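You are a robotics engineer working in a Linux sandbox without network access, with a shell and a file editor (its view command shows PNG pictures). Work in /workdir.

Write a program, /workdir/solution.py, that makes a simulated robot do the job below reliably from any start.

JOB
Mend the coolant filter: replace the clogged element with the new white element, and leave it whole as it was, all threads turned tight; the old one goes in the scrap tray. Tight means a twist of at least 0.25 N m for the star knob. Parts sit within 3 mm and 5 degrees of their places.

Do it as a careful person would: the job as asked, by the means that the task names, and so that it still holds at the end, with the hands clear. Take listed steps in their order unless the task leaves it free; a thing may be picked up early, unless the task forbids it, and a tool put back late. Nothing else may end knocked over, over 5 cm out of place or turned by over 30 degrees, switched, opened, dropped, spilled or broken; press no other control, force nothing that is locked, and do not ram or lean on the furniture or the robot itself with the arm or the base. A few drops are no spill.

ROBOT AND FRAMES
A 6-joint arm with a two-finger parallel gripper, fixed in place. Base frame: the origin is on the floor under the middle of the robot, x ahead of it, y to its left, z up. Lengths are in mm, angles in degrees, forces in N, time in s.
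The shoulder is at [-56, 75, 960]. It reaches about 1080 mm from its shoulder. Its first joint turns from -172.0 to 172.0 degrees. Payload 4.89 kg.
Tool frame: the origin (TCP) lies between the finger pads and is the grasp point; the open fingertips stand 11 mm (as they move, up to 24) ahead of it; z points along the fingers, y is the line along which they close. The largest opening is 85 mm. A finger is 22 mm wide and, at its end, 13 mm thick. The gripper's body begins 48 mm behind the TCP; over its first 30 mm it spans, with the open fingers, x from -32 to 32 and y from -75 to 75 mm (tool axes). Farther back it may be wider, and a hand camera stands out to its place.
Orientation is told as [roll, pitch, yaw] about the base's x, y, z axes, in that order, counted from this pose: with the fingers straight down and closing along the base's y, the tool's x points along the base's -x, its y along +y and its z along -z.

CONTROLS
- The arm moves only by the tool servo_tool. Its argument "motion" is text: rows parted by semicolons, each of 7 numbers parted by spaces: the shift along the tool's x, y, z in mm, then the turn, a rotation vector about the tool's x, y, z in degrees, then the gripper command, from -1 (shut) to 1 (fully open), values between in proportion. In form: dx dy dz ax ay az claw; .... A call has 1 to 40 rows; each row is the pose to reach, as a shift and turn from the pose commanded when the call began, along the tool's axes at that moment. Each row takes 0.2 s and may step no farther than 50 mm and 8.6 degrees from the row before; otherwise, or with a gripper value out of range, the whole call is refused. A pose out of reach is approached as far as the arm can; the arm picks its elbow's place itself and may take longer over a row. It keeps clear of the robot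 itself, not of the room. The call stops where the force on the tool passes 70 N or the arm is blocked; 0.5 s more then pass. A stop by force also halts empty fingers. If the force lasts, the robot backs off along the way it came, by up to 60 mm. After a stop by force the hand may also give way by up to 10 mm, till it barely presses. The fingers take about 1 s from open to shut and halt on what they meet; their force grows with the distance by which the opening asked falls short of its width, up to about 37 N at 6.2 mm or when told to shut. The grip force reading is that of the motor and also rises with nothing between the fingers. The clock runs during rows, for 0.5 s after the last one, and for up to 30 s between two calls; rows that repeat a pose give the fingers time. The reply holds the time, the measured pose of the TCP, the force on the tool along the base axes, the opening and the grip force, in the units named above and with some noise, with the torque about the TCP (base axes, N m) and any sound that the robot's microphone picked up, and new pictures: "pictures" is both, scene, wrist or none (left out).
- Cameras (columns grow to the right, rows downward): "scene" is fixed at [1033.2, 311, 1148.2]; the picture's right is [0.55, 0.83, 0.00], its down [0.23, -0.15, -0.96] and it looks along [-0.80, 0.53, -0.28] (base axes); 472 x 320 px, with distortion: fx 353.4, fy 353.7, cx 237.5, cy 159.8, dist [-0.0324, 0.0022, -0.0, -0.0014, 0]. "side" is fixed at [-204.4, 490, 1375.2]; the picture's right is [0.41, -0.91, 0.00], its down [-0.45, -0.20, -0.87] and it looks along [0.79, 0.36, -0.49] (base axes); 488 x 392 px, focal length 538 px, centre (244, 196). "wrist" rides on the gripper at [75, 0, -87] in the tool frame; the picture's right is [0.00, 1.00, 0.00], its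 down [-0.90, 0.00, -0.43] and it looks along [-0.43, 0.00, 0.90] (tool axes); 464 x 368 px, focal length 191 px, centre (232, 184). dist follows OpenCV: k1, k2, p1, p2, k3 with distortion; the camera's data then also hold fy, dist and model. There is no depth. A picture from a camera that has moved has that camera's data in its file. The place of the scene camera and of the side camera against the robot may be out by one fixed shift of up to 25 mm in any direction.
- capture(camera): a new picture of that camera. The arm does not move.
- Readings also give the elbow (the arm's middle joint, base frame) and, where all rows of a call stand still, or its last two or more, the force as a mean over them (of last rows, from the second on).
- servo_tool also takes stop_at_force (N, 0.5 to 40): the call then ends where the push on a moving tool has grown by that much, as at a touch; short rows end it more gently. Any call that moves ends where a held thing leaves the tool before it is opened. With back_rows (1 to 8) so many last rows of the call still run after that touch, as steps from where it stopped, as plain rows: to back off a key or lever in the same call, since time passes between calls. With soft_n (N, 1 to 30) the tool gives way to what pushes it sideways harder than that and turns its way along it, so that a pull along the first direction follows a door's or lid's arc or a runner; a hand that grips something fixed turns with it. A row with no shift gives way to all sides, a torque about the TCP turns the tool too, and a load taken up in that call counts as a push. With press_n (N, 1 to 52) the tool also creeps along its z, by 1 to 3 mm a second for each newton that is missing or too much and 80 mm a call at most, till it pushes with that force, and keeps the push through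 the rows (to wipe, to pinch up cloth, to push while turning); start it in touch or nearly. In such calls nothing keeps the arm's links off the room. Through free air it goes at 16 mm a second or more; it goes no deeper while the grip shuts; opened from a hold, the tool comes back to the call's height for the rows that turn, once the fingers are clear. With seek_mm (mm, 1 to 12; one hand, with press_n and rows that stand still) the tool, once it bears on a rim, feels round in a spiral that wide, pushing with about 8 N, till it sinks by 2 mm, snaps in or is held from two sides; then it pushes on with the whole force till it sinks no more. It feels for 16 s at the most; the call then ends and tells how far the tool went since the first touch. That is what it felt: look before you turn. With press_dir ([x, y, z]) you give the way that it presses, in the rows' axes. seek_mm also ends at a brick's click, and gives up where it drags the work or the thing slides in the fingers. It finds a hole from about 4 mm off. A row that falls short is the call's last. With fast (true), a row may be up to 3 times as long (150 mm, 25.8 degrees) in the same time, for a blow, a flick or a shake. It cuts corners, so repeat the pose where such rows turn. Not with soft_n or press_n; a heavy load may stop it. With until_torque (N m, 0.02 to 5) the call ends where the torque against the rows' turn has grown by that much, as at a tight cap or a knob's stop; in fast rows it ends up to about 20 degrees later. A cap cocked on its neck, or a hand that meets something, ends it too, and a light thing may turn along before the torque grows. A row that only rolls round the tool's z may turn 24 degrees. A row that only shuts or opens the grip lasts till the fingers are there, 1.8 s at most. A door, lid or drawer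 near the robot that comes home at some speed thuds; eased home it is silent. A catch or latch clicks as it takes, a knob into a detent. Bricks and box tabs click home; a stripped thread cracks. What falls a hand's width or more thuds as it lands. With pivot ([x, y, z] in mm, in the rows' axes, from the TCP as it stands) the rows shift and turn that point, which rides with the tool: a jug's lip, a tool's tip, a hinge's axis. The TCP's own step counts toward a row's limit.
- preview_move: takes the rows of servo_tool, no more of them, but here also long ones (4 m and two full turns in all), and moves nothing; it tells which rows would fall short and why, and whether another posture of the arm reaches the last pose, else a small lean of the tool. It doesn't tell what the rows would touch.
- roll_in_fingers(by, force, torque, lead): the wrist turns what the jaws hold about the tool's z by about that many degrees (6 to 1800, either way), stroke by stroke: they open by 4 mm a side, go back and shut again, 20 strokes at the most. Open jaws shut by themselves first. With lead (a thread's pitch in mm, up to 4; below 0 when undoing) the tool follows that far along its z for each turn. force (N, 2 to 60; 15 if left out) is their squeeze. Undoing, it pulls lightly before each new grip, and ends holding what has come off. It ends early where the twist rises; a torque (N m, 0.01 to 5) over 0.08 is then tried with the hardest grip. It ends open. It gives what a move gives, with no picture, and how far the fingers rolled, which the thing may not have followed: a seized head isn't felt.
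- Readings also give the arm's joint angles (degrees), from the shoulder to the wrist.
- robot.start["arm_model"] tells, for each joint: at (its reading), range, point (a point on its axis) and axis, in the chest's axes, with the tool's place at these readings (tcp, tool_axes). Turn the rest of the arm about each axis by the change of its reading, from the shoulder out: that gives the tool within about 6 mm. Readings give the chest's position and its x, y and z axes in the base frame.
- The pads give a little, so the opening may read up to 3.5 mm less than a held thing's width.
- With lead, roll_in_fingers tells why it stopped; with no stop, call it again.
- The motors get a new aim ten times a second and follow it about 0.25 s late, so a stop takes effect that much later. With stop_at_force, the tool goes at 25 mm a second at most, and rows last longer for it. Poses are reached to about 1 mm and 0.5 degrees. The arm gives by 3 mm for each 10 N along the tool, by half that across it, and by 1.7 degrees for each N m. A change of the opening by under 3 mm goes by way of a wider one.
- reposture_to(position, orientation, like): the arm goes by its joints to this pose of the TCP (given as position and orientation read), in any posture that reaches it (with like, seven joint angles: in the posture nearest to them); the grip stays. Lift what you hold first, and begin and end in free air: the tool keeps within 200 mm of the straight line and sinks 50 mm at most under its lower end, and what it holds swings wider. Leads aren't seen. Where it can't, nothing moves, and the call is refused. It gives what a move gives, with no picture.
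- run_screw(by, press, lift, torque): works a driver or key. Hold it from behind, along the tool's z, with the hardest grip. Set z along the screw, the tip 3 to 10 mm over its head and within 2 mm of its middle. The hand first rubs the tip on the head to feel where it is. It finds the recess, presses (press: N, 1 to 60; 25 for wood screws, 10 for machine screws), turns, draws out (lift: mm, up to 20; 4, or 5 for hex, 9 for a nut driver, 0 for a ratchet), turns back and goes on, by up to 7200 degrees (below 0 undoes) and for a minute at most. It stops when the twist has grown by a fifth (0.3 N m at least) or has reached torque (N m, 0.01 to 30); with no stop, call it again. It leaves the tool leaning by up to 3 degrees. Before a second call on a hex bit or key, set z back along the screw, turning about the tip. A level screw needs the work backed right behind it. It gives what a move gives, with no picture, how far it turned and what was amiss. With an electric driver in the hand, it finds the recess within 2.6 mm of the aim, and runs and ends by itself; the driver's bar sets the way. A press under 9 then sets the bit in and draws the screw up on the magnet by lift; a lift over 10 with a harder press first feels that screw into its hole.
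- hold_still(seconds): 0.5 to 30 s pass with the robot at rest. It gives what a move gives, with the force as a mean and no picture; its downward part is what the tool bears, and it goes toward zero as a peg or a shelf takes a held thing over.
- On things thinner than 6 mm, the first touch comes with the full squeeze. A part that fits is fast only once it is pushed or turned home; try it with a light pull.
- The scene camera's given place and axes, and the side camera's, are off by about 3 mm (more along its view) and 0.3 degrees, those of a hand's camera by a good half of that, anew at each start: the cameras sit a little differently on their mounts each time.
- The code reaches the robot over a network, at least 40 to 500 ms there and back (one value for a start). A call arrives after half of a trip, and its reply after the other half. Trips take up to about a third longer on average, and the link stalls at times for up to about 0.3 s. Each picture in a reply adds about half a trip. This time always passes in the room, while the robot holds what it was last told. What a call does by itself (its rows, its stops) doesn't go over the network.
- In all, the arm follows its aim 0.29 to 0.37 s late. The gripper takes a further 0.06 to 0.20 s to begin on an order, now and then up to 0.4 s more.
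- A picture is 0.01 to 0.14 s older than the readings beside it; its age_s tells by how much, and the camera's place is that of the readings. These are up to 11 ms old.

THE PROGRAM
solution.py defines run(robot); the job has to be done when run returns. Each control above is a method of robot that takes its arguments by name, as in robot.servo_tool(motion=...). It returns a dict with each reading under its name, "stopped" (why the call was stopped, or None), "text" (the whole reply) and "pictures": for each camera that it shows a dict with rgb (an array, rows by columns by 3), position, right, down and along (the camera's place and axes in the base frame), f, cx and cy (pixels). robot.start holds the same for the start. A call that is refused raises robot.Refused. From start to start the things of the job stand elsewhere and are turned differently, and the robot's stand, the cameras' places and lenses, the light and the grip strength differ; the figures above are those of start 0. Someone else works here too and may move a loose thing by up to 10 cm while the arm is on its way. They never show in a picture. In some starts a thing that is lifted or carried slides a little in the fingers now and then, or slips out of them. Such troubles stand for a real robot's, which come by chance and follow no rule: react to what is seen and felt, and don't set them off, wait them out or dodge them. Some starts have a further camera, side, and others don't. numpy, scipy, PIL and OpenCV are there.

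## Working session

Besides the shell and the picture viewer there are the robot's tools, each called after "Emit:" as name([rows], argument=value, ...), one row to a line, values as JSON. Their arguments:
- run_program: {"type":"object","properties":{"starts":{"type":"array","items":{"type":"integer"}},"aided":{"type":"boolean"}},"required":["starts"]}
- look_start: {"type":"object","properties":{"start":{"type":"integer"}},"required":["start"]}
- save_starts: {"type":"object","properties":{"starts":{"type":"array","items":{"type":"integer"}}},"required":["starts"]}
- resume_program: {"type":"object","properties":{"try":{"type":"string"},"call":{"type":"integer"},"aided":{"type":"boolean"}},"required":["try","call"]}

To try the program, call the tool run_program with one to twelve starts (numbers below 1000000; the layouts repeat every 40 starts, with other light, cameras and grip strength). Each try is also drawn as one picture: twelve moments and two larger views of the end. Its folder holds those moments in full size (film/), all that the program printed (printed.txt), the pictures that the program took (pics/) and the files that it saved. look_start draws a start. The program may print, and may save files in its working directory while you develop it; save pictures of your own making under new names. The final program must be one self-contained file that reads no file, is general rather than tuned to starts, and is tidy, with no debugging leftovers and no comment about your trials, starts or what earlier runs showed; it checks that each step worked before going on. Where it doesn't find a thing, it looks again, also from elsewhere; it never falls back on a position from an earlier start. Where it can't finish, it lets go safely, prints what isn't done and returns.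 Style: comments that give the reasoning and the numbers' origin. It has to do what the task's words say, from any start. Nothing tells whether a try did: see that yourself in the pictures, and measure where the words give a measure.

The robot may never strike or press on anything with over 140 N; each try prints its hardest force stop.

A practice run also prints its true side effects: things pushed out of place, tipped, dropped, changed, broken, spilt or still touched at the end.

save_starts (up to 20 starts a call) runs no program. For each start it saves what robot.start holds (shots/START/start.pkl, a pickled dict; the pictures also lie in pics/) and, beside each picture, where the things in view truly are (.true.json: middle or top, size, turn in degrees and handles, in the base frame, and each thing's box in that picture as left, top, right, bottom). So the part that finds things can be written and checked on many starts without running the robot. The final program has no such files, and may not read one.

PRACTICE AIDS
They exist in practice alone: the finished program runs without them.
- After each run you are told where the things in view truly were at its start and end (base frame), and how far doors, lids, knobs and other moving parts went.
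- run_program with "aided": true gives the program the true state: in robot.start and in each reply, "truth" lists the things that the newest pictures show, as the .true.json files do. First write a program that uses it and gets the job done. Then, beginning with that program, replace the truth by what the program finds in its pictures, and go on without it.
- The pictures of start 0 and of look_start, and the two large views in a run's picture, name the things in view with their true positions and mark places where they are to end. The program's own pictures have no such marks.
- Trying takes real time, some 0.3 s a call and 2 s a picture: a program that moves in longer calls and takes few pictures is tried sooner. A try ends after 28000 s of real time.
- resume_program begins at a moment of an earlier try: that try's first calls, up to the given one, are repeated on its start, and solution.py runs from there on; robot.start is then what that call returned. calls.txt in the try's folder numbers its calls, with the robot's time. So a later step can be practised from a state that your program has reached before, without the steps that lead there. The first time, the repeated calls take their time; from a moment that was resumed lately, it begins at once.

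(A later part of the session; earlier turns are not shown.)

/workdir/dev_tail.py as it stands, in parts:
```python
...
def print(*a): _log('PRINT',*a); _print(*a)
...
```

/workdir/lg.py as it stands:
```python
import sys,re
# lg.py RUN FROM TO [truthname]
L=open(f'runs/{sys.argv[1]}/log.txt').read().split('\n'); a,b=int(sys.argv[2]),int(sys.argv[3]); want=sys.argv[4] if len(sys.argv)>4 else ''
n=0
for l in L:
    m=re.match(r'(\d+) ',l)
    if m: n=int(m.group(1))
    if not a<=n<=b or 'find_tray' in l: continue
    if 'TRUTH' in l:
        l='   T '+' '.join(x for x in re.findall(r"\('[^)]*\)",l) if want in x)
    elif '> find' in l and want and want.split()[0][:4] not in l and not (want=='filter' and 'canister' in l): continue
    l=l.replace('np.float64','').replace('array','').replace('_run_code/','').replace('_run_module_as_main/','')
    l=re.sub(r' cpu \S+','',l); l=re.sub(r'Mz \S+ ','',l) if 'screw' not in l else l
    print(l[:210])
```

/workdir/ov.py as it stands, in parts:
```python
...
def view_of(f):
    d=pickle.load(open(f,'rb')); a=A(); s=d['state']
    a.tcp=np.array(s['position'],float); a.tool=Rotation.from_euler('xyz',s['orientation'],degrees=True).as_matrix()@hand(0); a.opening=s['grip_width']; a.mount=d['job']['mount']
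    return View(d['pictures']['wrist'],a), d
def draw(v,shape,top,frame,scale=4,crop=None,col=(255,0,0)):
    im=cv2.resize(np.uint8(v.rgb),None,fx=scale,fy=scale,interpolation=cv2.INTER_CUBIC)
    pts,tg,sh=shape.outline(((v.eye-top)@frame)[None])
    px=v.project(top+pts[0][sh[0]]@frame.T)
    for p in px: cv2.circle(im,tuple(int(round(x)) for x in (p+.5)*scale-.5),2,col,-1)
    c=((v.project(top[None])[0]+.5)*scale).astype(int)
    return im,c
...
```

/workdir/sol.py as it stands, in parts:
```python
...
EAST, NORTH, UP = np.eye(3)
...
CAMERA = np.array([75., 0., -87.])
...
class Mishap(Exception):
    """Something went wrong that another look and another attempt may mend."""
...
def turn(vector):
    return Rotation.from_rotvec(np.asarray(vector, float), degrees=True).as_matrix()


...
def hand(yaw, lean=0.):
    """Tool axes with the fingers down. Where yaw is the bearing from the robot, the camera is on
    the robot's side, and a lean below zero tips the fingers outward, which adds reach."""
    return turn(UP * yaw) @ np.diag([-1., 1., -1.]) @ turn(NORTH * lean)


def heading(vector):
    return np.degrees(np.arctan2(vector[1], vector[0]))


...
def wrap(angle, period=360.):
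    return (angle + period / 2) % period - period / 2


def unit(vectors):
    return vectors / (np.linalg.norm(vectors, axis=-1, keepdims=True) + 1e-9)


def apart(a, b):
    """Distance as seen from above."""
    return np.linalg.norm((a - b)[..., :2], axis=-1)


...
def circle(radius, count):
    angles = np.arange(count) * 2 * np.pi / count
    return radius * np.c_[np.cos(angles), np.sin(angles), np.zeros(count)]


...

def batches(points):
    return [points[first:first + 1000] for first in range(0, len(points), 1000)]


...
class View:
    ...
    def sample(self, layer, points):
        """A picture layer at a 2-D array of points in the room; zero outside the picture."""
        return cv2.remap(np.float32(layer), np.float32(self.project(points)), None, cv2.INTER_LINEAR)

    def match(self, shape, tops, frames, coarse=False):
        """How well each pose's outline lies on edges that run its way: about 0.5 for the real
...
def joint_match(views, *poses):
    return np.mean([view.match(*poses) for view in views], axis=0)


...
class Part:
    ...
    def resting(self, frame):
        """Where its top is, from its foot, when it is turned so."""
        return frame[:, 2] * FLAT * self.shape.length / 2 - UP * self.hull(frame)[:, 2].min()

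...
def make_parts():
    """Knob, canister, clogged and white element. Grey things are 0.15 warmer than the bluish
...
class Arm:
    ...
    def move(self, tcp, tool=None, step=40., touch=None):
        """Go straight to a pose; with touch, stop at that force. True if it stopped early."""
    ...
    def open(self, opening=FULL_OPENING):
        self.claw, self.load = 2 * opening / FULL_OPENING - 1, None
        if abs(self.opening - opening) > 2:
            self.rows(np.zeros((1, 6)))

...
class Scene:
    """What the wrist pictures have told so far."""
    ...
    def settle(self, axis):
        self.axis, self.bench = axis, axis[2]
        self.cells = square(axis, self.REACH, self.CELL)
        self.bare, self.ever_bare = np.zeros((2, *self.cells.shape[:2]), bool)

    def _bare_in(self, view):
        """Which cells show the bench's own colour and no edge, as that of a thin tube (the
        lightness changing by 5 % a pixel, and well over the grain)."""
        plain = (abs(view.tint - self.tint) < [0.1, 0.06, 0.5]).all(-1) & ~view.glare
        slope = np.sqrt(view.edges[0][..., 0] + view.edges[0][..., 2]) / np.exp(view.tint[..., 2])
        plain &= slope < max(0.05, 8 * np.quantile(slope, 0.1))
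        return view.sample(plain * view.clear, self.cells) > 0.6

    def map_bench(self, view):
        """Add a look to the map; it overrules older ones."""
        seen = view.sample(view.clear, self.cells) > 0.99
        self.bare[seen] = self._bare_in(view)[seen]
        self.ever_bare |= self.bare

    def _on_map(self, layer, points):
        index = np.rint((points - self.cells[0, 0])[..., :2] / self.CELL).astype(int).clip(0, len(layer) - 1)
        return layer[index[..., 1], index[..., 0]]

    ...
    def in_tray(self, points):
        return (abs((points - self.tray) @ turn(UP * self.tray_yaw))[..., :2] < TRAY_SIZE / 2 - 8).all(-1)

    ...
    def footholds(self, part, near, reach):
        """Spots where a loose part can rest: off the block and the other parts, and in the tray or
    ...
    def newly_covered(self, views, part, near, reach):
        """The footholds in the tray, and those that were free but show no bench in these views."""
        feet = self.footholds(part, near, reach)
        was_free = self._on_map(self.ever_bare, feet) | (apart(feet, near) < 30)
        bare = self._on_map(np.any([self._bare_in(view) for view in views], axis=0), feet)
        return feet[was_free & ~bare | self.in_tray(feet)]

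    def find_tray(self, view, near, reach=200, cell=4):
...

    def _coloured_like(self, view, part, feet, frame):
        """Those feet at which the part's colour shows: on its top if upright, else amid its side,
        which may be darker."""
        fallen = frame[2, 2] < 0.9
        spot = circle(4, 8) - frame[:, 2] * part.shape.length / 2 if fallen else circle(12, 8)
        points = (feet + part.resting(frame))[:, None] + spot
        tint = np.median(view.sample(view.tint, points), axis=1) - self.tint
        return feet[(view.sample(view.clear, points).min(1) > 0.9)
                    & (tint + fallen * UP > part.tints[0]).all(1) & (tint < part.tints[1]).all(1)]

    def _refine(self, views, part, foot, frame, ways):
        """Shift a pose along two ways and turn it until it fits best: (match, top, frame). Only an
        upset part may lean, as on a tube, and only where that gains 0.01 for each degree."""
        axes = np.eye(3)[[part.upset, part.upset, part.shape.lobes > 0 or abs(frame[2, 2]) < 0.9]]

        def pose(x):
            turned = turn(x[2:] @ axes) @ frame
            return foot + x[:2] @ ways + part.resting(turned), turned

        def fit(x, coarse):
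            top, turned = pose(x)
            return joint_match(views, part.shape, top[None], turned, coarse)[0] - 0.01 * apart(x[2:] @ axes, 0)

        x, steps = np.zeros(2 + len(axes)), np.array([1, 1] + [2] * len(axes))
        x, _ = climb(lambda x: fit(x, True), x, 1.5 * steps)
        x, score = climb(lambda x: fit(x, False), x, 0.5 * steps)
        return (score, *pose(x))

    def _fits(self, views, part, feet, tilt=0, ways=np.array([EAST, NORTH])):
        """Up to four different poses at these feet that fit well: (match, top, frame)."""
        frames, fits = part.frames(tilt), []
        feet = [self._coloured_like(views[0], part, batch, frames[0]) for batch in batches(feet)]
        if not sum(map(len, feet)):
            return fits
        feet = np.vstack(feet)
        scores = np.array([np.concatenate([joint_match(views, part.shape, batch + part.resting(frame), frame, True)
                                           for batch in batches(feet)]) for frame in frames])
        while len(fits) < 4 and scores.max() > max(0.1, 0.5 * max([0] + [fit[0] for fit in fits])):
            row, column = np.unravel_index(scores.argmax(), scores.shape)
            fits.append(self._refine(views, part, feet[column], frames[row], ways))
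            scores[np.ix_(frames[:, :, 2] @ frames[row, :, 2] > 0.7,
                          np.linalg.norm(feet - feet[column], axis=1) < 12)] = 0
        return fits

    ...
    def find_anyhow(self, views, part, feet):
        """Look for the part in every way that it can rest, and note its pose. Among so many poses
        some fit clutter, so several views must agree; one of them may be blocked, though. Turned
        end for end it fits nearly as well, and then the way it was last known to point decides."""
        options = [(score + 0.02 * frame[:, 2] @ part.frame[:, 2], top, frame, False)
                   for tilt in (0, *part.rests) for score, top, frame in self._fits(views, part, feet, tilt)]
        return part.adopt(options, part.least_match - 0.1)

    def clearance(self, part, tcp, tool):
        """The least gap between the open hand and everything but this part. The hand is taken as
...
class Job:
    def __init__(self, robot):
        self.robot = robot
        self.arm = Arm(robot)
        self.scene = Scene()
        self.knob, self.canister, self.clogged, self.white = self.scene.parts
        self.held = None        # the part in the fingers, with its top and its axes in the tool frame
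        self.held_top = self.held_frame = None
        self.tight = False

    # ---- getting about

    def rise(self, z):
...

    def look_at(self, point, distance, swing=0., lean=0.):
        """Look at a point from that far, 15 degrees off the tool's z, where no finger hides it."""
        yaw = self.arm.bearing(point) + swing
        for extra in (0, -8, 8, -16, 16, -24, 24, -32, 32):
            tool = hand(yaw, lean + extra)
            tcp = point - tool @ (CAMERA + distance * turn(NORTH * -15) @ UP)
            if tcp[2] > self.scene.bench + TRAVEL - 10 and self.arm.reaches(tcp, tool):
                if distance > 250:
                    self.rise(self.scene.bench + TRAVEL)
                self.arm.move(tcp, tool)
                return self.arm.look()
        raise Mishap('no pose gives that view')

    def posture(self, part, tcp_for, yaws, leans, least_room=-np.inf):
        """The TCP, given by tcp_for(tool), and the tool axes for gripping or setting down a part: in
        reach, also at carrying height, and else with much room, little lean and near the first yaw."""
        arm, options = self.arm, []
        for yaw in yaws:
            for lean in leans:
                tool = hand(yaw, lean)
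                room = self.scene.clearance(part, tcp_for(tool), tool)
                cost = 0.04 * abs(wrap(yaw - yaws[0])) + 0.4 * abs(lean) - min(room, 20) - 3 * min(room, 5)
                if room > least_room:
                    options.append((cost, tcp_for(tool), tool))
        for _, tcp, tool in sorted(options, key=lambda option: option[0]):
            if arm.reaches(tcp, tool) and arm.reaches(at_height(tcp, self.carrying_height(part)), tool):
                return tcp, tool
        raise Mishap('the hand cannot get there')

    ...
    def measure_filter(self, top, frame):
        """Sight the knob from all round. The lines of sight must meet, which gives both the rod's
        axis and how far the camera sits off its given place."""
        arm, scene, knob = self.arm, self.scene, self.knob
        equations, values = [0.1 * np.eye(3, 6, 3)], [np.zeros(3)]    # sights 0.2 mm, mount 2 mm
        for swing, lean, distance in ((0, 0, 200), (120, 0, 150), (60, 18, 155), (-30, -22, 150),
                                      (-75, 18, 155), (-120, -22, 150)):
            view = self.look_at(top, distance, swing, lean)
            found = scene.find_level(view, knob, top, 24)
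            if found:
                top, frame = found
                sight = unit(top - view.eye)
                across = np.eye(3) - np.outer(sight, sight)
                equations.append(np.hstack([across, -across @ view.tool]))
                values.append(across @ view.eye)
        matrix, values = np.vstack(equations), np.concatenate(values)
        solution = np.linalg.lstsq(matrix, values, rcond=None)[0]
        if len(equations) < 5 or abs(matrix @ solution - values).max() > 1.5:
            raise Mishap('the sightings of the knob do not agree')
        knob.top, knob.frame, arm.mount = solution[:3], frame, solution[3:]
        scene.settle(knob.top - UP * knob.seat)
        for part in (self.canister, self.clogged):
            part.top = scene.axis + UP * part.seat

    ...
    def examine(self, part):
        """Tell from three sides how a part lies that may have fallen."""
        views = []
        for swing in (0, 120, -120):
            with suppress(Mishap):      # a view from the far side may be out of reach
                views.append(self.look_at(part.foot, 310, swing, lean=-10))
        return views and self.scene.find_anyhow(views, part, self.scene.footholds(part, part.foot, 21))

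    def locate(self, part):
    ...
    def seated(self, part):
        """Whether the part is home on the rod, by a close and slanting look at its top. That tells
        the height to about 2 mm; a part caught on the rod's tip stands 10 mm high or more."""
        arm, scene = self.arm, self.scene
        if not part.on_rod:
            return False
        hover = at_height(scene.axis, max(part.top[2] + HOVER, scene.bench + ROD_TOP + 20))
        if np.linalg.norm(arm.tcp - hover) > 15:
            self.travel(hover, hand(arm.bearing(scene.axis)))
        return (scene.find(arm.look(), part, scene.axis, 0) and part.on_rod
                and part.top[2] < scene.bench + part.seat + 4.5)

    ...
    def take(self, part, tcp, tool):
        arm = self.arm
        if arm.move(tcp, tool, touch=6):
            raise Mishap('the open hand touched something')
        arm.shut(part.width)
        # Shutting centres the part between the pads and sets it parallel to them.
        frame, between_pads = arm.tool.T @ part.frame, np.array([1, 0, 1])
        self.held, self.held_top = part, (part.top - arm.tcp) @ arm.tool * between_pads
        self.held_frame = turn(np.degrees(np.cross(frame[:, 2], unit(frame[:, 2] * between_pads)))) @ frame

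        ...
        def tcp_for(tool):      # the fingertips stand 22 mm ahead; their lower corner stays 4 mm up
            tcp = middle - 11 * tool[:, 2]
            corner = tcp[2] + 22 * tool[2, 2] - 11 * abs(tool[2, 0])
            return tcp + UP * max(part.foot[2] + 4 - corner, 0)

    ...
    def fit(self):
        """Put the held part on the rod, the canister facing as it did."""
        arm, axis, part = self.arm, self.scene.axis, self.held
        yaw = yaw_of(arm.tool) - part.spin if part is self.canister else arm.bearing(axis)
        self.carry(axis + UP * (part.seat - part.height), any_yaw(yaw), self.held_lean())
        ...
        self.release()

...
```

```bash
cd /workdir && cat > t16.py <<'EOF'
from sol import *
rng=np.random.default_rng(0)
def sim(design,prior):
    out=[]
    for k in range(400):
        mount=np.array([rng.normal()*1.6,rng.normal()*1.6,0])+turn(NORTH*-25.5)@UP*rng.normal()*3.5; rot=turn(rng.normal(size=3)*0.18)
        eq,va=[prior*np.eye(3,6,3)],[np.zeros(3)]; hs=[]
        def sight_of(tool,eye):
            s=unit(-(eye+tool@mount)+rng.normal(size=3)*0.3); return tool@rot@tool.T@s
        for swing,lean,off,D in design:
            tool=hand(swing,lean); tcp=-tool@(CAMERA+D*turn(NORTH*-off)@UP); eye=tcp+tool@CAMERA; hs.append(tcp[2])
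            s=sight_of(tool,eye); ac=np.eye(3)-np.outer(s,s); eq.append(np.hstack([ac,-ac@tool])); va.append(ac@eye)
        x=np.linalg.lstsq(np.vstack(eq),np.concatenate(va),rcond=None)[0]
        r=[x[0],x[1],x[2]]
        for h in (36,0):
            tool=hand(0); eye=UP*h+tool@CAMERA; s=sight_of(tool,eye); e=eye+tool@x[3:]
            t=(x[0]-e[0])/s[0]; r.append(e[2]+t*s[2]-x[2])
        out.append(r)
    return np.std(out,0).round(2),np.round(hs)
old=[(0,0,15,200),(120,0,15,150),(60,18,15,155),(-30,-22,15,150),(-75,18,15,155),(-120,-22,15,150)]
A=[(0,0,15,200),(120,0,32,150),(60,18,32,160),(-30,-30,0,150),(-75,18,32,160),(-120,-30,0,150)]
B=[(0,0,15,200),(120,0,32,150),(60,-25,0,150),(0,18,32,160),(-60,0,32,150),(-120,-25,0,150)]
C=[(0,0,15,200),(120,0,32,150),(60,-25,5,150),(30,18,32,160),(-30,-15,32,175),(-75,10,0,150),(-120,0,32,150)]
D=[(0,0,15,200),(120,0,32,150),(60,18,5,150),(0,-22,15,150),(-60,0,32,150),(-90,18,32,160),(-120,-22,5,150)]
for d in (old,A,B,C,D): print(sim(d,0.1),sim(d,0.07)[0])
EOF
python t16.py
```

```text
(array([0.14, 0.14, 0.47, 1.96, 2.33]), array([106.,  58.,  49.,  67.,  49.,  67.])) [0.13 0.13 0.49 2.11 2.51]
(array([0.17, 0.16, 1.19, 0.89, 0.99]), array([106.,  40.,  49.,  92.,  49.,  92.])) [0.17 0.16 1.25 0.9  1.04]
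(array([0.15, 0.15, 1.17, 0.75, 0.77]), array([106.,  40.,  89.,  49.,  40.,  89.])) [0.15 0.14 1.18 0.73 0.76]
(array([0.13, 0.14, 0.53, 0.71, 0.62]), array([106.,  40.,  83.,  49.,  55.,  49.,  40.])) [0.13 0.14 0.57 0.68 0.66]
(array([0.13, 0.13, 0.47, 0.7 , 0.63]), array([106.,  40.,  40.,  67.,  40.,  49.,  81.])) [0.12 0.14 0.47 0.67 0.62]
```

```bash
cd /workdir && python - <<'EOF'
s=open('sol.py').read()
def rep(a,b,n=1):
    global s
    assert s.count(a)==n,(s.count(a),a)
    s=s.replace(a,b)
rep('''    def look_at(self, point, distance, swing=0., lean=0.):
        """Look at a point from that far, 15 degrees off the tool's z, where no finger hides it."""
''','''    def look_at(self, point, distance, swing=0., lean=0., off=15.):
        """Look at a point from that far and that many degrees off the tool's z; at 15, it shows
        well clear of the fingers."""
''')
rep("turn(NORTH * -15) @ UP","turn(NORTH * -off) @ UP")
rep('''        """Sight the knob from all round. The lines of sight must meet, which gives both the rod's
        axis and how far the camera sits off its given place."""
''','''        """Sight the knob from all round. The lines of sight must meet, which gives both the rod's
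        axis and how far the camera sits off its given place. Leaning the hand tells the height,
        and sighting through different parts of the picture the camera's place along its view."""
''')
rep('''        for swing, lean, distance in ((0, 0, 200), (120, 0, 150), (60, 18, 155), (-30, -22, 150),
                                      (-75, 18, 155), (-120, -22, 150)):
            view = self.look_at(top, distance, swing, lean)
''','''        for stance in ((200, 0, 0, 15), (150, 120, 0, 32), (152, 60, 18, 5), (150, 0, -22, 15),
                       (150, -60, 0, 32), (160, -90, 18, 32), (150, -120, -22, 5)):
            view = self.look_at(top, *stance)
''')
rep("part.top[2] < scene.bench + part.seat + 4.5)","part.top[2] < scene.bench + part.seat + 5)")
open('sol.py','w').write(s)
EOF
grep -n PRINT runs/021_start48/log.txt; python lg.py 021_start48 160 226 star | grep -v "look_at\|travel" | cut -c1-190 | sed 's/F \[[^]]*\] //' | head -90
```

```text
299:PRINT The star knob: it is no longer where it was; looking again.
325:PRINT The star knob: the open hand touched something; looking again.
356:PRINT The star knob: it is not square in the fingers; looking again.
465:PRINT The filter is mended.
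160 release/rise/move 383.9 [531.6, 646.7, 909.7] [-0.1, 0.0, 38.5] w 77.8 
161 look 385.2 [531.7, 646.7, 909.6] [-0.1, 0.0, 38.5] w 77.8 
   T ('star kno', [400.0, 711.0, 753.0], 0)
162 seated/look 386.9 [531.7, 646.7, 909.6] [-0.1, 0.0, 38.5] w 77.8 
   T ('star kno', [400.0, 711.0, 753.0], 0)
   T ('star kno', [400.0, 711.0, 753.0], 0)
   > find ('star knob', np.True_, 130, ([399.4, 710.2, 765.5]), 'tilt', 0, '', 'spin', 35, False, 0.64)
   > posture ('star knob', -89, 0, 'room', (27.3))
166 grip/open 395.8 [383.8, 676.2, 1075.5] [-0.1, -0.1, 64.3] w 59.8 
169 grip/look 402.4 [399.6, 710.6, 803.0] [0.2, -0.1, -25.2] w 59.8 
   T ('star kno', [491.0, 723.0, 753.0], 0)
   > find ('star knob', False, 12, ([399.4, 710.2, 765.5]), 'tilt', 0, '', 'spin', 35, False, None)
   > find ('star knob', np.False_, 130, ([399.4, 710.2, 765.5]), 'tilt', 0, '', 'spin', 35, False, None)
PRINT The star knob: it is no longer where it was; looking again.
170 recover/rise/move 406.1 [401.3, 710.9, 942.5] [0.2, -0.1, -25.2] w 59.8 
   T ('star kno', [491.0, 723.0, 753.0], 0)
   > find ('star knob', np.True_, 130, ([490.9, 722.6, 765.5]), 'tilt', 0, '', 'spin', 35, False, 0.58)
   T ('star kno', [491.0, 723.0, 753.0], 0)
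   T ('star kno', [491.0, 723.0, 753.0], 0)
   T ('star kno', [491.0, 723.0, 753.0], 0)
   > find_anyhow ('star knob', np.True_, 225, ([491.1, 723.2, 765.5]), 'foot', ([491.1, 723.2, 739.5]), 'tilt', 0, '', 'spin', 34, [0.64, 0.46, 0.45])
   > posture ('star knob', -25, 0, 'room', (-13.0))
182 grip/look 453.2 [488.4, 725.9, 802.2] [-0.8, 0.0, 35.1] w 59.9 
   T ('star kno', [491.0, 723.0, 753.0], 0)
   > find ('star knob', np.True_, 12, ([490.4, 722.8, 765.7]), 'tilt', 1, -94, 'spin', 35, False, 0.57)
183 grip/take/move 456.0 [487.5, 726.1, 782.3] [-0.8, -0.1, 35.1] w 59.8 ['stopped in row 1: the force on the tool changed by as much a']
PRINT The star knob: the open hand touched something; looking again.
184 recover/rise/move 458.9 [489.4, 726.7, 947.6] [-0.6, -0.2, 34.8] w 60.6 
   T ('star kno', [491.0, 723.0, 753.0], 0)
   > find ('star knob', np.True_, 130, ([491.3, 722.7, 765.5]), 'tilt', 0, '', 'spin', 35, False, 0.64)
   T ('star kno', [491.0, 723.0, 753.0], 0)
   T ('star kno', [491.0, 723.0, 753.0], 0)
   T ('star kno', [491.0, 723.0, 753.0], 0)
   > find_anyhow ('star knob', np.True_, 225, ([491.1, 723.2, 765.5]), 'foot', ([491.1, 723.2, 739.5]), 'tilt', 0, '', 'spin', 35, [0.64, 0.43, 0.42])
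   > posture ('star knob', -145, -8, 'room', (1.5))
196 grip/look 499.8 [490.5, 723.8, 800.4] [0.0, -8.1, -85.6] w 60.6 
   T ('star kno', [491.0, 723.0, 753.0], 0)
   > find ('star knob', np.True_, 12, ([491.3, 724.3, 765.6]), 'tilt', 1, '', 'spin', 34, False, 0.41)
197 grip/take/move 502.7 [492.7, 724.2, 765.8] [0.1, -8.1, -85.6] w 60.6 
198 grip/take/shut 504.6 [493.0, 724.2, 765.7] [0.1, -8.1, -85.4] w 38.0 
199 lift/rise/move 507.5 [489.6, 723.1, 941.7] [0.1, -8.1, -85.4] w 38.0 
200 lift/check_hold/look 508.8 [489.7, 723.1, 941.4] [0.1, -8.1, -85.4] w 38.0 
   T ('star kno', [490.0, 722.0, 929.0], 0)
   > check_hold ('star knob', ([ 0.2, -0. ,  0. ]), (-7.5), ([489.7, 723.3, 941.3]))
PRINT The star knob: it is not square in the fingers; looking again.
201 lift/check_hold/look 510.6 [489.7, 723.1, 941.4] [0.1, -8.1, -85.4] w 38.0 
   T ('star kno', [490.0, 722.0, 929.0], 0)
   > check_hold ('star knob', ([ 0.2, -0. ,  0. ]), (-7.5), ([489.7, 723.3, 941.3]))
   > parking_place (([399.9, 634.9, 739.5]), np.float32(65.0))
   > posture ('star knob', -15, -8, 'room', (21.3))
202 carry/place_top/move 515.3 [402.1, 635.1, 938.6] [0.1, -7.4, 46.8] w 38.0 
203 carry/check_hold/look 516.6 [401.7, 634.8, 938.6] [0.1, -7.4, 46.7] w 38.0 
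   T ('star kno', [402.0, 635.0, 922.0], 0)
   > check_hold ('star knob', ([ 0.7, -0. ,  4. ]), (-7.5), ([401.5, 634.6, 934.5]))
204 park/place_top/move 519.1 [398.9, 636.6, 830.5] [0.0, -7.8, 46.7] w 38.0 
205 set_down/place_top/move 523.1 [400.1, 637.7, 769.5] [0.0, -7.8, 46.7] w 38.0 ['stopped in row 2: the force on the tool changed by as much a']
206 set_down/check_hold/look 524.4 [400.0, 637.8, 769.5] [0.0, -7.8, 46.7] w 38.0 
   T ('star kno', [401.0, 638.0, 753.0], 0)
   > check_hold ('star knob', ([ 0.7, -0. ,  4. ]), (-7.5), ([399.9, 637.7, 765.4]))
207 set_down/release/open 526.5 [400.0, 637.8, 769.5] [0.0, -7.8, 46.7] w 60.5 
208 release/rise/move 528.0 [402.1, 636.7, 800.9] [0.0, -7.8, 46.7] w 60.5 
   T ('star kno', [401.0, 638.0, 753.0], 0)
   > find ('star knob', np.True_, 130, ([400.8, 637.9, 765.5]), 'tilt', 0, '', 'spin', 48, False, 0.64)
   T ('star kno', [401.0, 638.0, 753.0], 0)
   T ('star kno', [401.0, 638.0, 753.0], 0)
   T ('star kno', [401.0, 638.0, 753.0], 0)
   > find_anyhow ('star knob', np.True_, 225, ([400.6, 638.5, 765.5]), 'foot', ([400.6, 638.5, 739.5]), 'tilt', 0, '', 'spin', 47, [0.65, 0.53, 0.58])
   > posture ('star knob', -75, 0, 'room', (24.6))
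221 grip/look 571.0 [398.2, 639.5, 801.2] [0.0, 0.1, -13.1] w 60.5 
   T ('star kno', [401.0, 638.0, 753.0], 0)
   > find ('star knob', np.True_, 12, ([400. , 638.3, 765.5]), 'tilt', 0, '', 'spin', 47, False, 0.58)
222 grip/take/move 574.0 [401.5, 639.3, 770.4] [0.0, 0.1, -13.1] w 60.5 
223 grip/take/shut 576.5 [401.4, 639.3, 770.5] [0.0, 0.1, -13.1] w 37.8 
224 lift/rise/move 579.5 [400.0, 636.7, 940.7] [-0.2, -0.3, -13.1] w 37.8 
225 lift/check_hold/look 580.9 [400.1, 636.7, 940.6] [-0.2, -0.3, -13.1] w 37.8 
   T ('star kno', [400.0, 637.0, 923.0], 0)
   > check_hold ('star knob', ([ 1.1, -0. ,  5. ]), (0.2), ([399. , 636.9, 935.6]))
   > posture ('star knob', 120, 0, 'room', (106.0))
226 carry/place_top/move 586.4 [512.9, 645.7, 945.6] [-0.1, -0.2, 149.8] w 37.8 
```

```bash
cd /workdir && cat > t13.py <<'EOF'
from ov import *
import glob
fs=[f'runs/021_start37/{n}_look_at.pkl' for n in (120,126,128,131)]
ims=[]
for f in fs:
    v,d=view_of(f); p=make_parts()[2]
    top=np.array([541. , 774.7, 764.3]); fr=turn(UP*-179)@turn(NORTH*89)
    im,c=draw(v,p.shape,top,fr,scale=5,col=(0,255,0))
    ims.append(cv2.getRectSubPix(im,(450,520),(float(c[0])+40,float(c[1]+60))))
print([t for t in d['truth'] if 'clog' in t['name']])
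cv2.imwrite('v/m.png',np.hstack(ims)[...,::-1])
EOF
python t13.py
```

```text
[{'name': 'clogged element', 'centre': [586.0, 786.0, 764.0], 'size': [40.0, 40.0, 72.0], 'yaw': 58.0, 'tilt': 90, 'foot_top_z': [736.0, 792.0]}]
```

View /workdir/v/m.png

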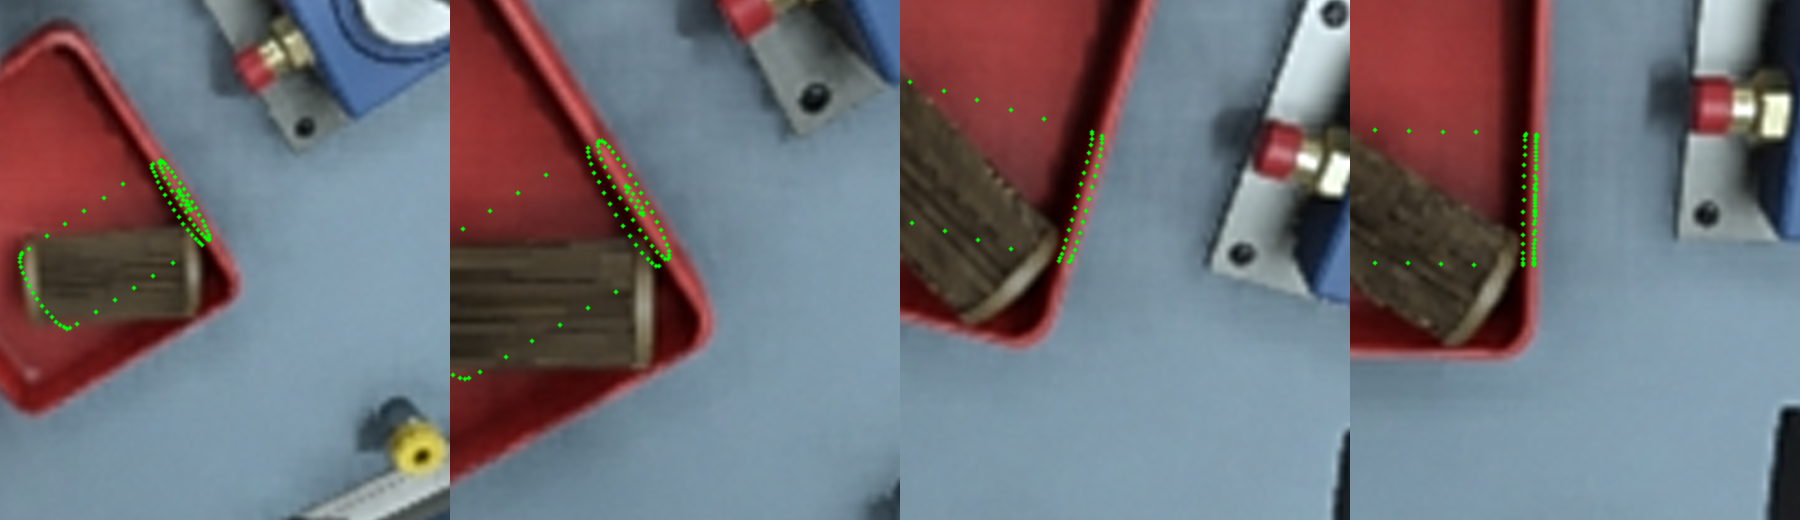

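```bash
cd /workdir && python - <<'EOF'
s=open('sol.py').read()
def rep(a,b,n=1):
    global s
    assert s.count(a)==n,(s.count(a),a)
    s=s.replace(a,b)
a=s.index("    def _coloured_like("); b=s.index("    def _refine(")
s=s[:a]+'''    def _coloured_like(self, view, part, feet, frame):
        """Whether the part's colour shows at each foot: on its top if upright, else at both ends
        and amid its side, which may be darker."""
        fallen = frame[2, 2] < 0.9
        along = np.outer([0.15, 0.5, 0.85], frame[:, 2] * part.height)
        tops, like = feet + part.resting(frame), True
        for spot in circle(4, 8) - along[:, None] if fallen else [circle(12, 8)]:
            tint = np.median(view.sample(view.tint, tops[:, None] + spot), axis=1) - self.tint
            like &= ((view.sample(view.clear, tops[:, None] + spot).min(1) > 0.9)
                     & (tint + fallen * UP > part.tints[0]).all(1) & (tint < part.tints[1]).all(1))
        return like

'''+s[b:]
a=s.index("        feet = [self._coloured_like(views[0]"); b=s.index("            row, column = np.unravel_index")
s=s[:a]+'''        scores = np.zeros((len(frames), len(feet)))
        for row, frame in enumerate(frames):
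            for batch in np.array_split(np.arange(len(feet)), len(feet) // 2000 + 1):
                if len(batch) and len(batch := batch[self._coloured_like(views[0], part, feet[batch], frame)]):
                    scores[row, batch] = joint_match(views, part.shape, feet[batch] + part.resting(frame), frame, True)
        while len(fits) < 4 and scores.max(initial=0) > max([0.1] + [fit[0] / 2 for fit in fits]):
'''+s[b:]
rep('''def batches(points):
    return [points[first:first + 1000] for first in range(0, len(points), 1000)]
''','''def batches(indices):
    return [indices[first:first + 1000] for first in range(0, len(indices), 1000)]
''')
rep('''            for batch in np.array_split(np.arange(len(feet)), len(feet) // 2000 + 1):
                if len(batch) and len(batch := batch[self._coloured_like(views[0], part, feet[batch], frame)]):
                    scores[row, batch] = joint_match(views, part.shape, feet[batch] + part.resting(frame), frame, True)
''','''            tops = feet + part.resting(frame)
            like = [self._coloured_like(views[0], part, batch, frame) for batch in batches(tops)]
            for batch in batches(np.flatnonzero(np.concatenate([[], *like]))):
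                scores[row, batch] = joint_match(views, part.shape, tops[batch], frame, True)
''')
rep("def batches(indices):\n    return [indices[first:first + 1000] for first in range(0, len(indices), 1000)]","def batches(items):\n    return [items[first:first + 1000] for first in range(0, len(items), 1000)]")
rep('''    def _coloured_like(self, view, part, feet, frame):
        """Whether the part's colour shows at each foot: on its top''','''    def _coloured_like(self, view, part, tops, frame):
        """Whether the part's colour shows in each pose: on its top''')
rep('''        fallen = frame[2, 2] < 0.9
        along''','''        fallen, like = frame[2, 2] < 0.9, True
        along''')
rep("        tops, like = feet + part.resting(frame), True\n","")
rep('''    def map_bench(self, view):
        """Add a look to the map; it overrules older ones."""
        seen = view.sample(view.clear, self.cells) > 0.99
        self.bare[seen] = self._bare_in(view)[seen]
''','''    def map_bench(self, *views):
        """Add fresh looks to the map; they overrule older ones."""
        seen = np.any([view.sample(view.clear, self.cells) > 0.99 for view in views], axis=0)
        self.bare[seen] = np.any([self._bare_in(view) for view in views], axis=0)[seen]
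''')
rep('''        feet = self.footholds(part, near, reach)
        was_free = self._on_map(self.ever_bare, feet) | (apart(feet, near) < 30)
        bare = self._on_map(np.any([self._bare_in(view) for view in views], axis=0), feet)
        return feet[was_free & ~bare | self.in_tray(feet)]
''','''        self.map_bench(*views)
        feet = self.footholds(part, near, reach)
        was_free = self._on_map(self.ever_bare, feet) | (apart(feet, near) < 30)
        return feet[was_free & ~self._on_map(self.bare, feet) | self.in_tray(feet)]
''')
rep('''        return views and self.scene.find_anyhow(views, part, self.scene.footholds(part, part.foot, 21))
''','''        if not views:
            return False
        self.scene.map_bench(*views)
        return self.scene.find_anyhow(views, part, self.scene.footholds(part, part.foot, 21))
''')
rep('''        self.tight = False

    # ---- getting''','''        self.tight = False
        self.bumps = []         # grip poses on the way to which the hand touched something

    # ---- getting''')
rep('''                room = self.scene.clearance(part, tcp_for(tool), tool)
                cost = 0.04 * abs(wrap(yaw - yaws[0])) + 0.4 * abs(lean) - min(room, 20) - 3 * min(room, 5)
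                if room > least_room:
                    options.append((cost, tcp_for(tool), tool))
''','''                tcp = tcp_for(tool)
                room = self.scene.clearance(part, tcp, tool)
                room -= 20 * sum(apart(tcp, place) < 15 and abs(tool[:, 1] @ axes[:, 1]) > 0.9
                                 for place, axes in self.bumps)
                cost = 0.04 * abs(wrap(yaw - yaws[0])) + 0.4 * abs(lean) - min(room, 20) - 3 * min(room, 5)
                if room > least_room:
                    options.append((cost, tcp, tool))
''')
rep('''        if arm.move(tcp, tool, touch=6):
            raise Mishap('the open hand touched something')
''','''        if arm.move(tcp, tool, touch=6):
            self.bumps.append((tcp, tool))
            raise Mishap('the open hand touched something')
''')
open('sol.py','w').write(s)
EOF
cat > t17.py <<'EOF'
# replay examine() fits offline
from ov import *
import glob,re,time
np.set_printoptions(suppress=True,precision=1,linewidth=200)
NM={'canister':'filter canister'}
for run in sys.argv[1:]:
    L=open(f'runs/{run}/log.txt').read().split('\n'); looks=[]; k=0
    for l in L:
        m=re.match(r'(\d+) examine/look_at/look',l)
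        if m: looks.append(int(m.group(1)))
        m=re.search(r"find_anyhow \('([^']*)', \S+ 225, .*?'foot', array\((\[[^]]*\])\), 'tilt', (\d+), ([^,]*)",l)
        if m and looks:
            vs=[view_of(f'runs/{run}/{n:03d}_look_at.pkl') for n in looks]; looks=[]; d=vs[0][1]; j=d['job']; k+=1
            if k>5: break
            sc=Scene(); sc.settle(j['axis']); sc.tint=j['tint']; sc.tray=j['tray']; sc.bare[:]=True
            p=[p for p in sc.parts if p.name==m.group(1)][0]; p.upset=True; V=[v for v,_ in vs]; t=time.time()
            feet=sc.footholds(p,np.array(eval(m.group(2))),21)
            fits=sorted([(round(s,2),tilt,int(heading(f[:,2])),(top-f[:,2]*p.height/2).round(1)) for tilt in (0,*p.rests) for s,top,f in sc._fits(V,p,feet,tilt)],key=lambda x:-x[0])
            T=[t for t in d['truth'] if t['name']==NM.get(p.name,p.name)][0]
            print(run,p.name[:5],'T',T['centre'],T.get('tilt'),'was',m.group(3),m.group(4),'| now',*[f'{a:.2f} {b} {c} {e}' for a,b,c,e in fits[:3]],'%.0fs'%(time.time()-t))
EOF
python t17.py 021_start37 020_start65 020_start70 & python t17.py 020_start68 020_start72 021_start48 > v/o2.txt; wait; cat v/o2.txt
```

```text
021_start37 clogg T [586.0, 786.0, 764.0] 90 was 89 -179 | now 0.37 90 -178 [576.8 786.2 764. ] 0.34 90 162 [580.4 780.9 763.5] 0.32 90 -32 [586.1 785.9 763.5] 2s
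021_start37 clogg T [586.0, 786.0, 764.0] 90 was 90 -179 | now 0.38 90 -179 [576.8 785.8 763.5] 0.34 90 146 [583.4 788.7 763.5] 0.33 90 -30 [586.  786.1 763.5] 3s
020_start65 star  T [577.0, 556.0, 753.0] 180 was 180 45 | now 0.62 180 75 [576.7 555.9 752.2] 0.34 53 -17 [577.2 556.2 754.5] 0.34 53 -139 [576.5 555.1 754.5] 16s
020_start65 star  T [577.0, 556.0, 753.0] 180 was 180 35 | now 0.61 180 94 [576.7 555.9 752.2] 0.34 53 -17 [577.6 555.9 754.5] 0.33 53 -137 [576.8 555.2 754.5] 17s
020_start65 star  T [400.0, 619.0, 753.0] 180 was 180 134 | now 0.61 180 -59 [400.2 619.1 752.2] 0.31 53 -15 [401.4 620.7 754.5] 0.31 53 -122 [400.3 618.3 754.5] 13s
020_start65 star  T [377.0, 710.0, 759.0] 90 was 90 176 | now 0.34 90 176 [389.5 707.6 758.2] 0.34 90 -4 [377.3 708.5 758.2] 0.26 180 133 [380.6 712.8 752.2] 16s
020_start65 star  T [395.0, 620.0, 753.0] 180 was 180 24 | now 0.63 180 -77 [394.6 619.1 752.2] 0.32 53 4 [395.2 619.4 754.5] 0.31 53 -85 [392.1 619.6 754.5] 12s
020_start70 canis T [737.0, 363.0, 768.0] 90 was 90 -171 | now 0.34 90 -170 [737.3 362.6 767.3] 0.34 90 -170 [737.4 362.6 767.2] 0.28 90 8 [742.3 363.3 767.5] 3s
020_start70 canis T [737.0, 363.0, 768.0] 90 was 90 -171 | now 0.34 90 -171 [737.4 361.8 767.2] 0.34 90 -170 [737.4 362.3 767.3] 0.29 90 8 [742.3 362.9 767.2] 3s
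020_start70 canis T [638.0, 383.0, 768.0] 90 was 90 -56 | now 0.33 90 -56 [638.5 383.3 767.1] 0.27 90 123 [635.8 386.5 767.2] 0.21 90 137 [619.3 392.7 767.5] 2s
020_start68 star  T [285.0, 560.0, 759.0] 90 was 90 -64 | now 0.35 90 -63 [286.  560.7 758.7] 0.35 90 115 [291.4 549.6 758.7] 0.25 0 -80 [286.6 557.2 752.7] 14s
020_start68 star  T [285.0, 560.0, 759.0] 90 was 53 -168 | now 0.28 90 168 [116.5 732.  758.7] 0.25 90 176 [115.1 722.7 759.7] 0.25 90 -179 [114.9 745.2 758.7] 8s
020_start68 star  T [285.0, 560.0, 759.0] 90 was 90 -65 | now 0.35 90 -64 [286.1 560.5 758.6] 0.35 90 115 [291.5 549.4 758.7] 0.24 0 2 [285.9 556.8 752.7] 13s
020_start68 star  T [313.0, 721.0, 756.0] 52 was 53 -41 | now 0.49 53 -41 [313.4 721.5 755.1] 0.36 180 46 [320.  723.4 752.7] 0.31 0 -30 [316.5 718.4 752.7] 13s
020_start68 star  T [345.0, 718.0, 756.0] 52 was 53 149 | now 0.46 53 149 [345.1 717.9 755.1] 0.32 0 6 [342.4 720.  752.7] 0.32 180 -147 [344.3 717.  752.7] 12s
020_start72 star  T [231.0, 590.0, 756.0] 53 was 53 -134 | now 0.46 53 -134 [231.3 589.2 754.7] 0.35 0 -39 [228.7 586.1 752.3] 0.35 0 -65 [228.6 586.2 752.3] 11s
020_start72 star  T [231.0, 590.0, 756.0] 53 was 52 -134 | now 0.46 53 -134 [231.3 589.2 754.7] 0.34 0 -1 [229.  586.5 752.3] 0.34 0 -37 [229.1 586.4 752.3] 16s
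020_start72 star  T [249.0, 680.0, 753.0] 0 was 0 '' | now 0.56 0 -28 [249.  680.1 752.3] 0.28 180 -88 [251.4 686.2 752.3] 0.25 180 -17 [253.4 675.8 752.3] 17s
021_start48 star  T [491.0, 723.0, 753.0] 0 was 0 '' | now 0.51 0 6 [491.2 723.1 752.5] 0.30 53 -147 [495.  725.3 755.1] 0.29 180 -44 [494.2 727.5 752.5] 17s
021_start48 star  T [491.0, 723.0, 753.0] 0 was 0 '' | now 0.50 0 75 [491.1 723.1 752.5] 0.28 53 -147 [495.1 725.2 755.1] 0.28 180 12 [494.2 727.8 752.5] 16s
021_start48 star  T [401.0, 638.0, 753.0] 0 was 0 '' | now 0.59 0 -65 [400.5 638.4 752.5] 0.28 53 -144 [404.2 640.2 755. ] 0.28 53 132 [403.4 634.6 754.9] 14s
```

```bash
cd /workdir && grep -c "bumps" sol.py && grep -n "off=15\|for stance in" sol.py && cat sol.py dev_tail.py > solution.py && python -c "import solution; print('ok')" && ls runs | tail -3
```

```text
3
674:    def look_at(self, point, distance, swing=0., lean=0., off=15.):
757:        for stance in ((200, 0, 0, 15), (150, 120, 0, 32), (152, 60, 18, 5), (150, 0, -22, 15),
ok
021_start47
021_start48
021_start96
```

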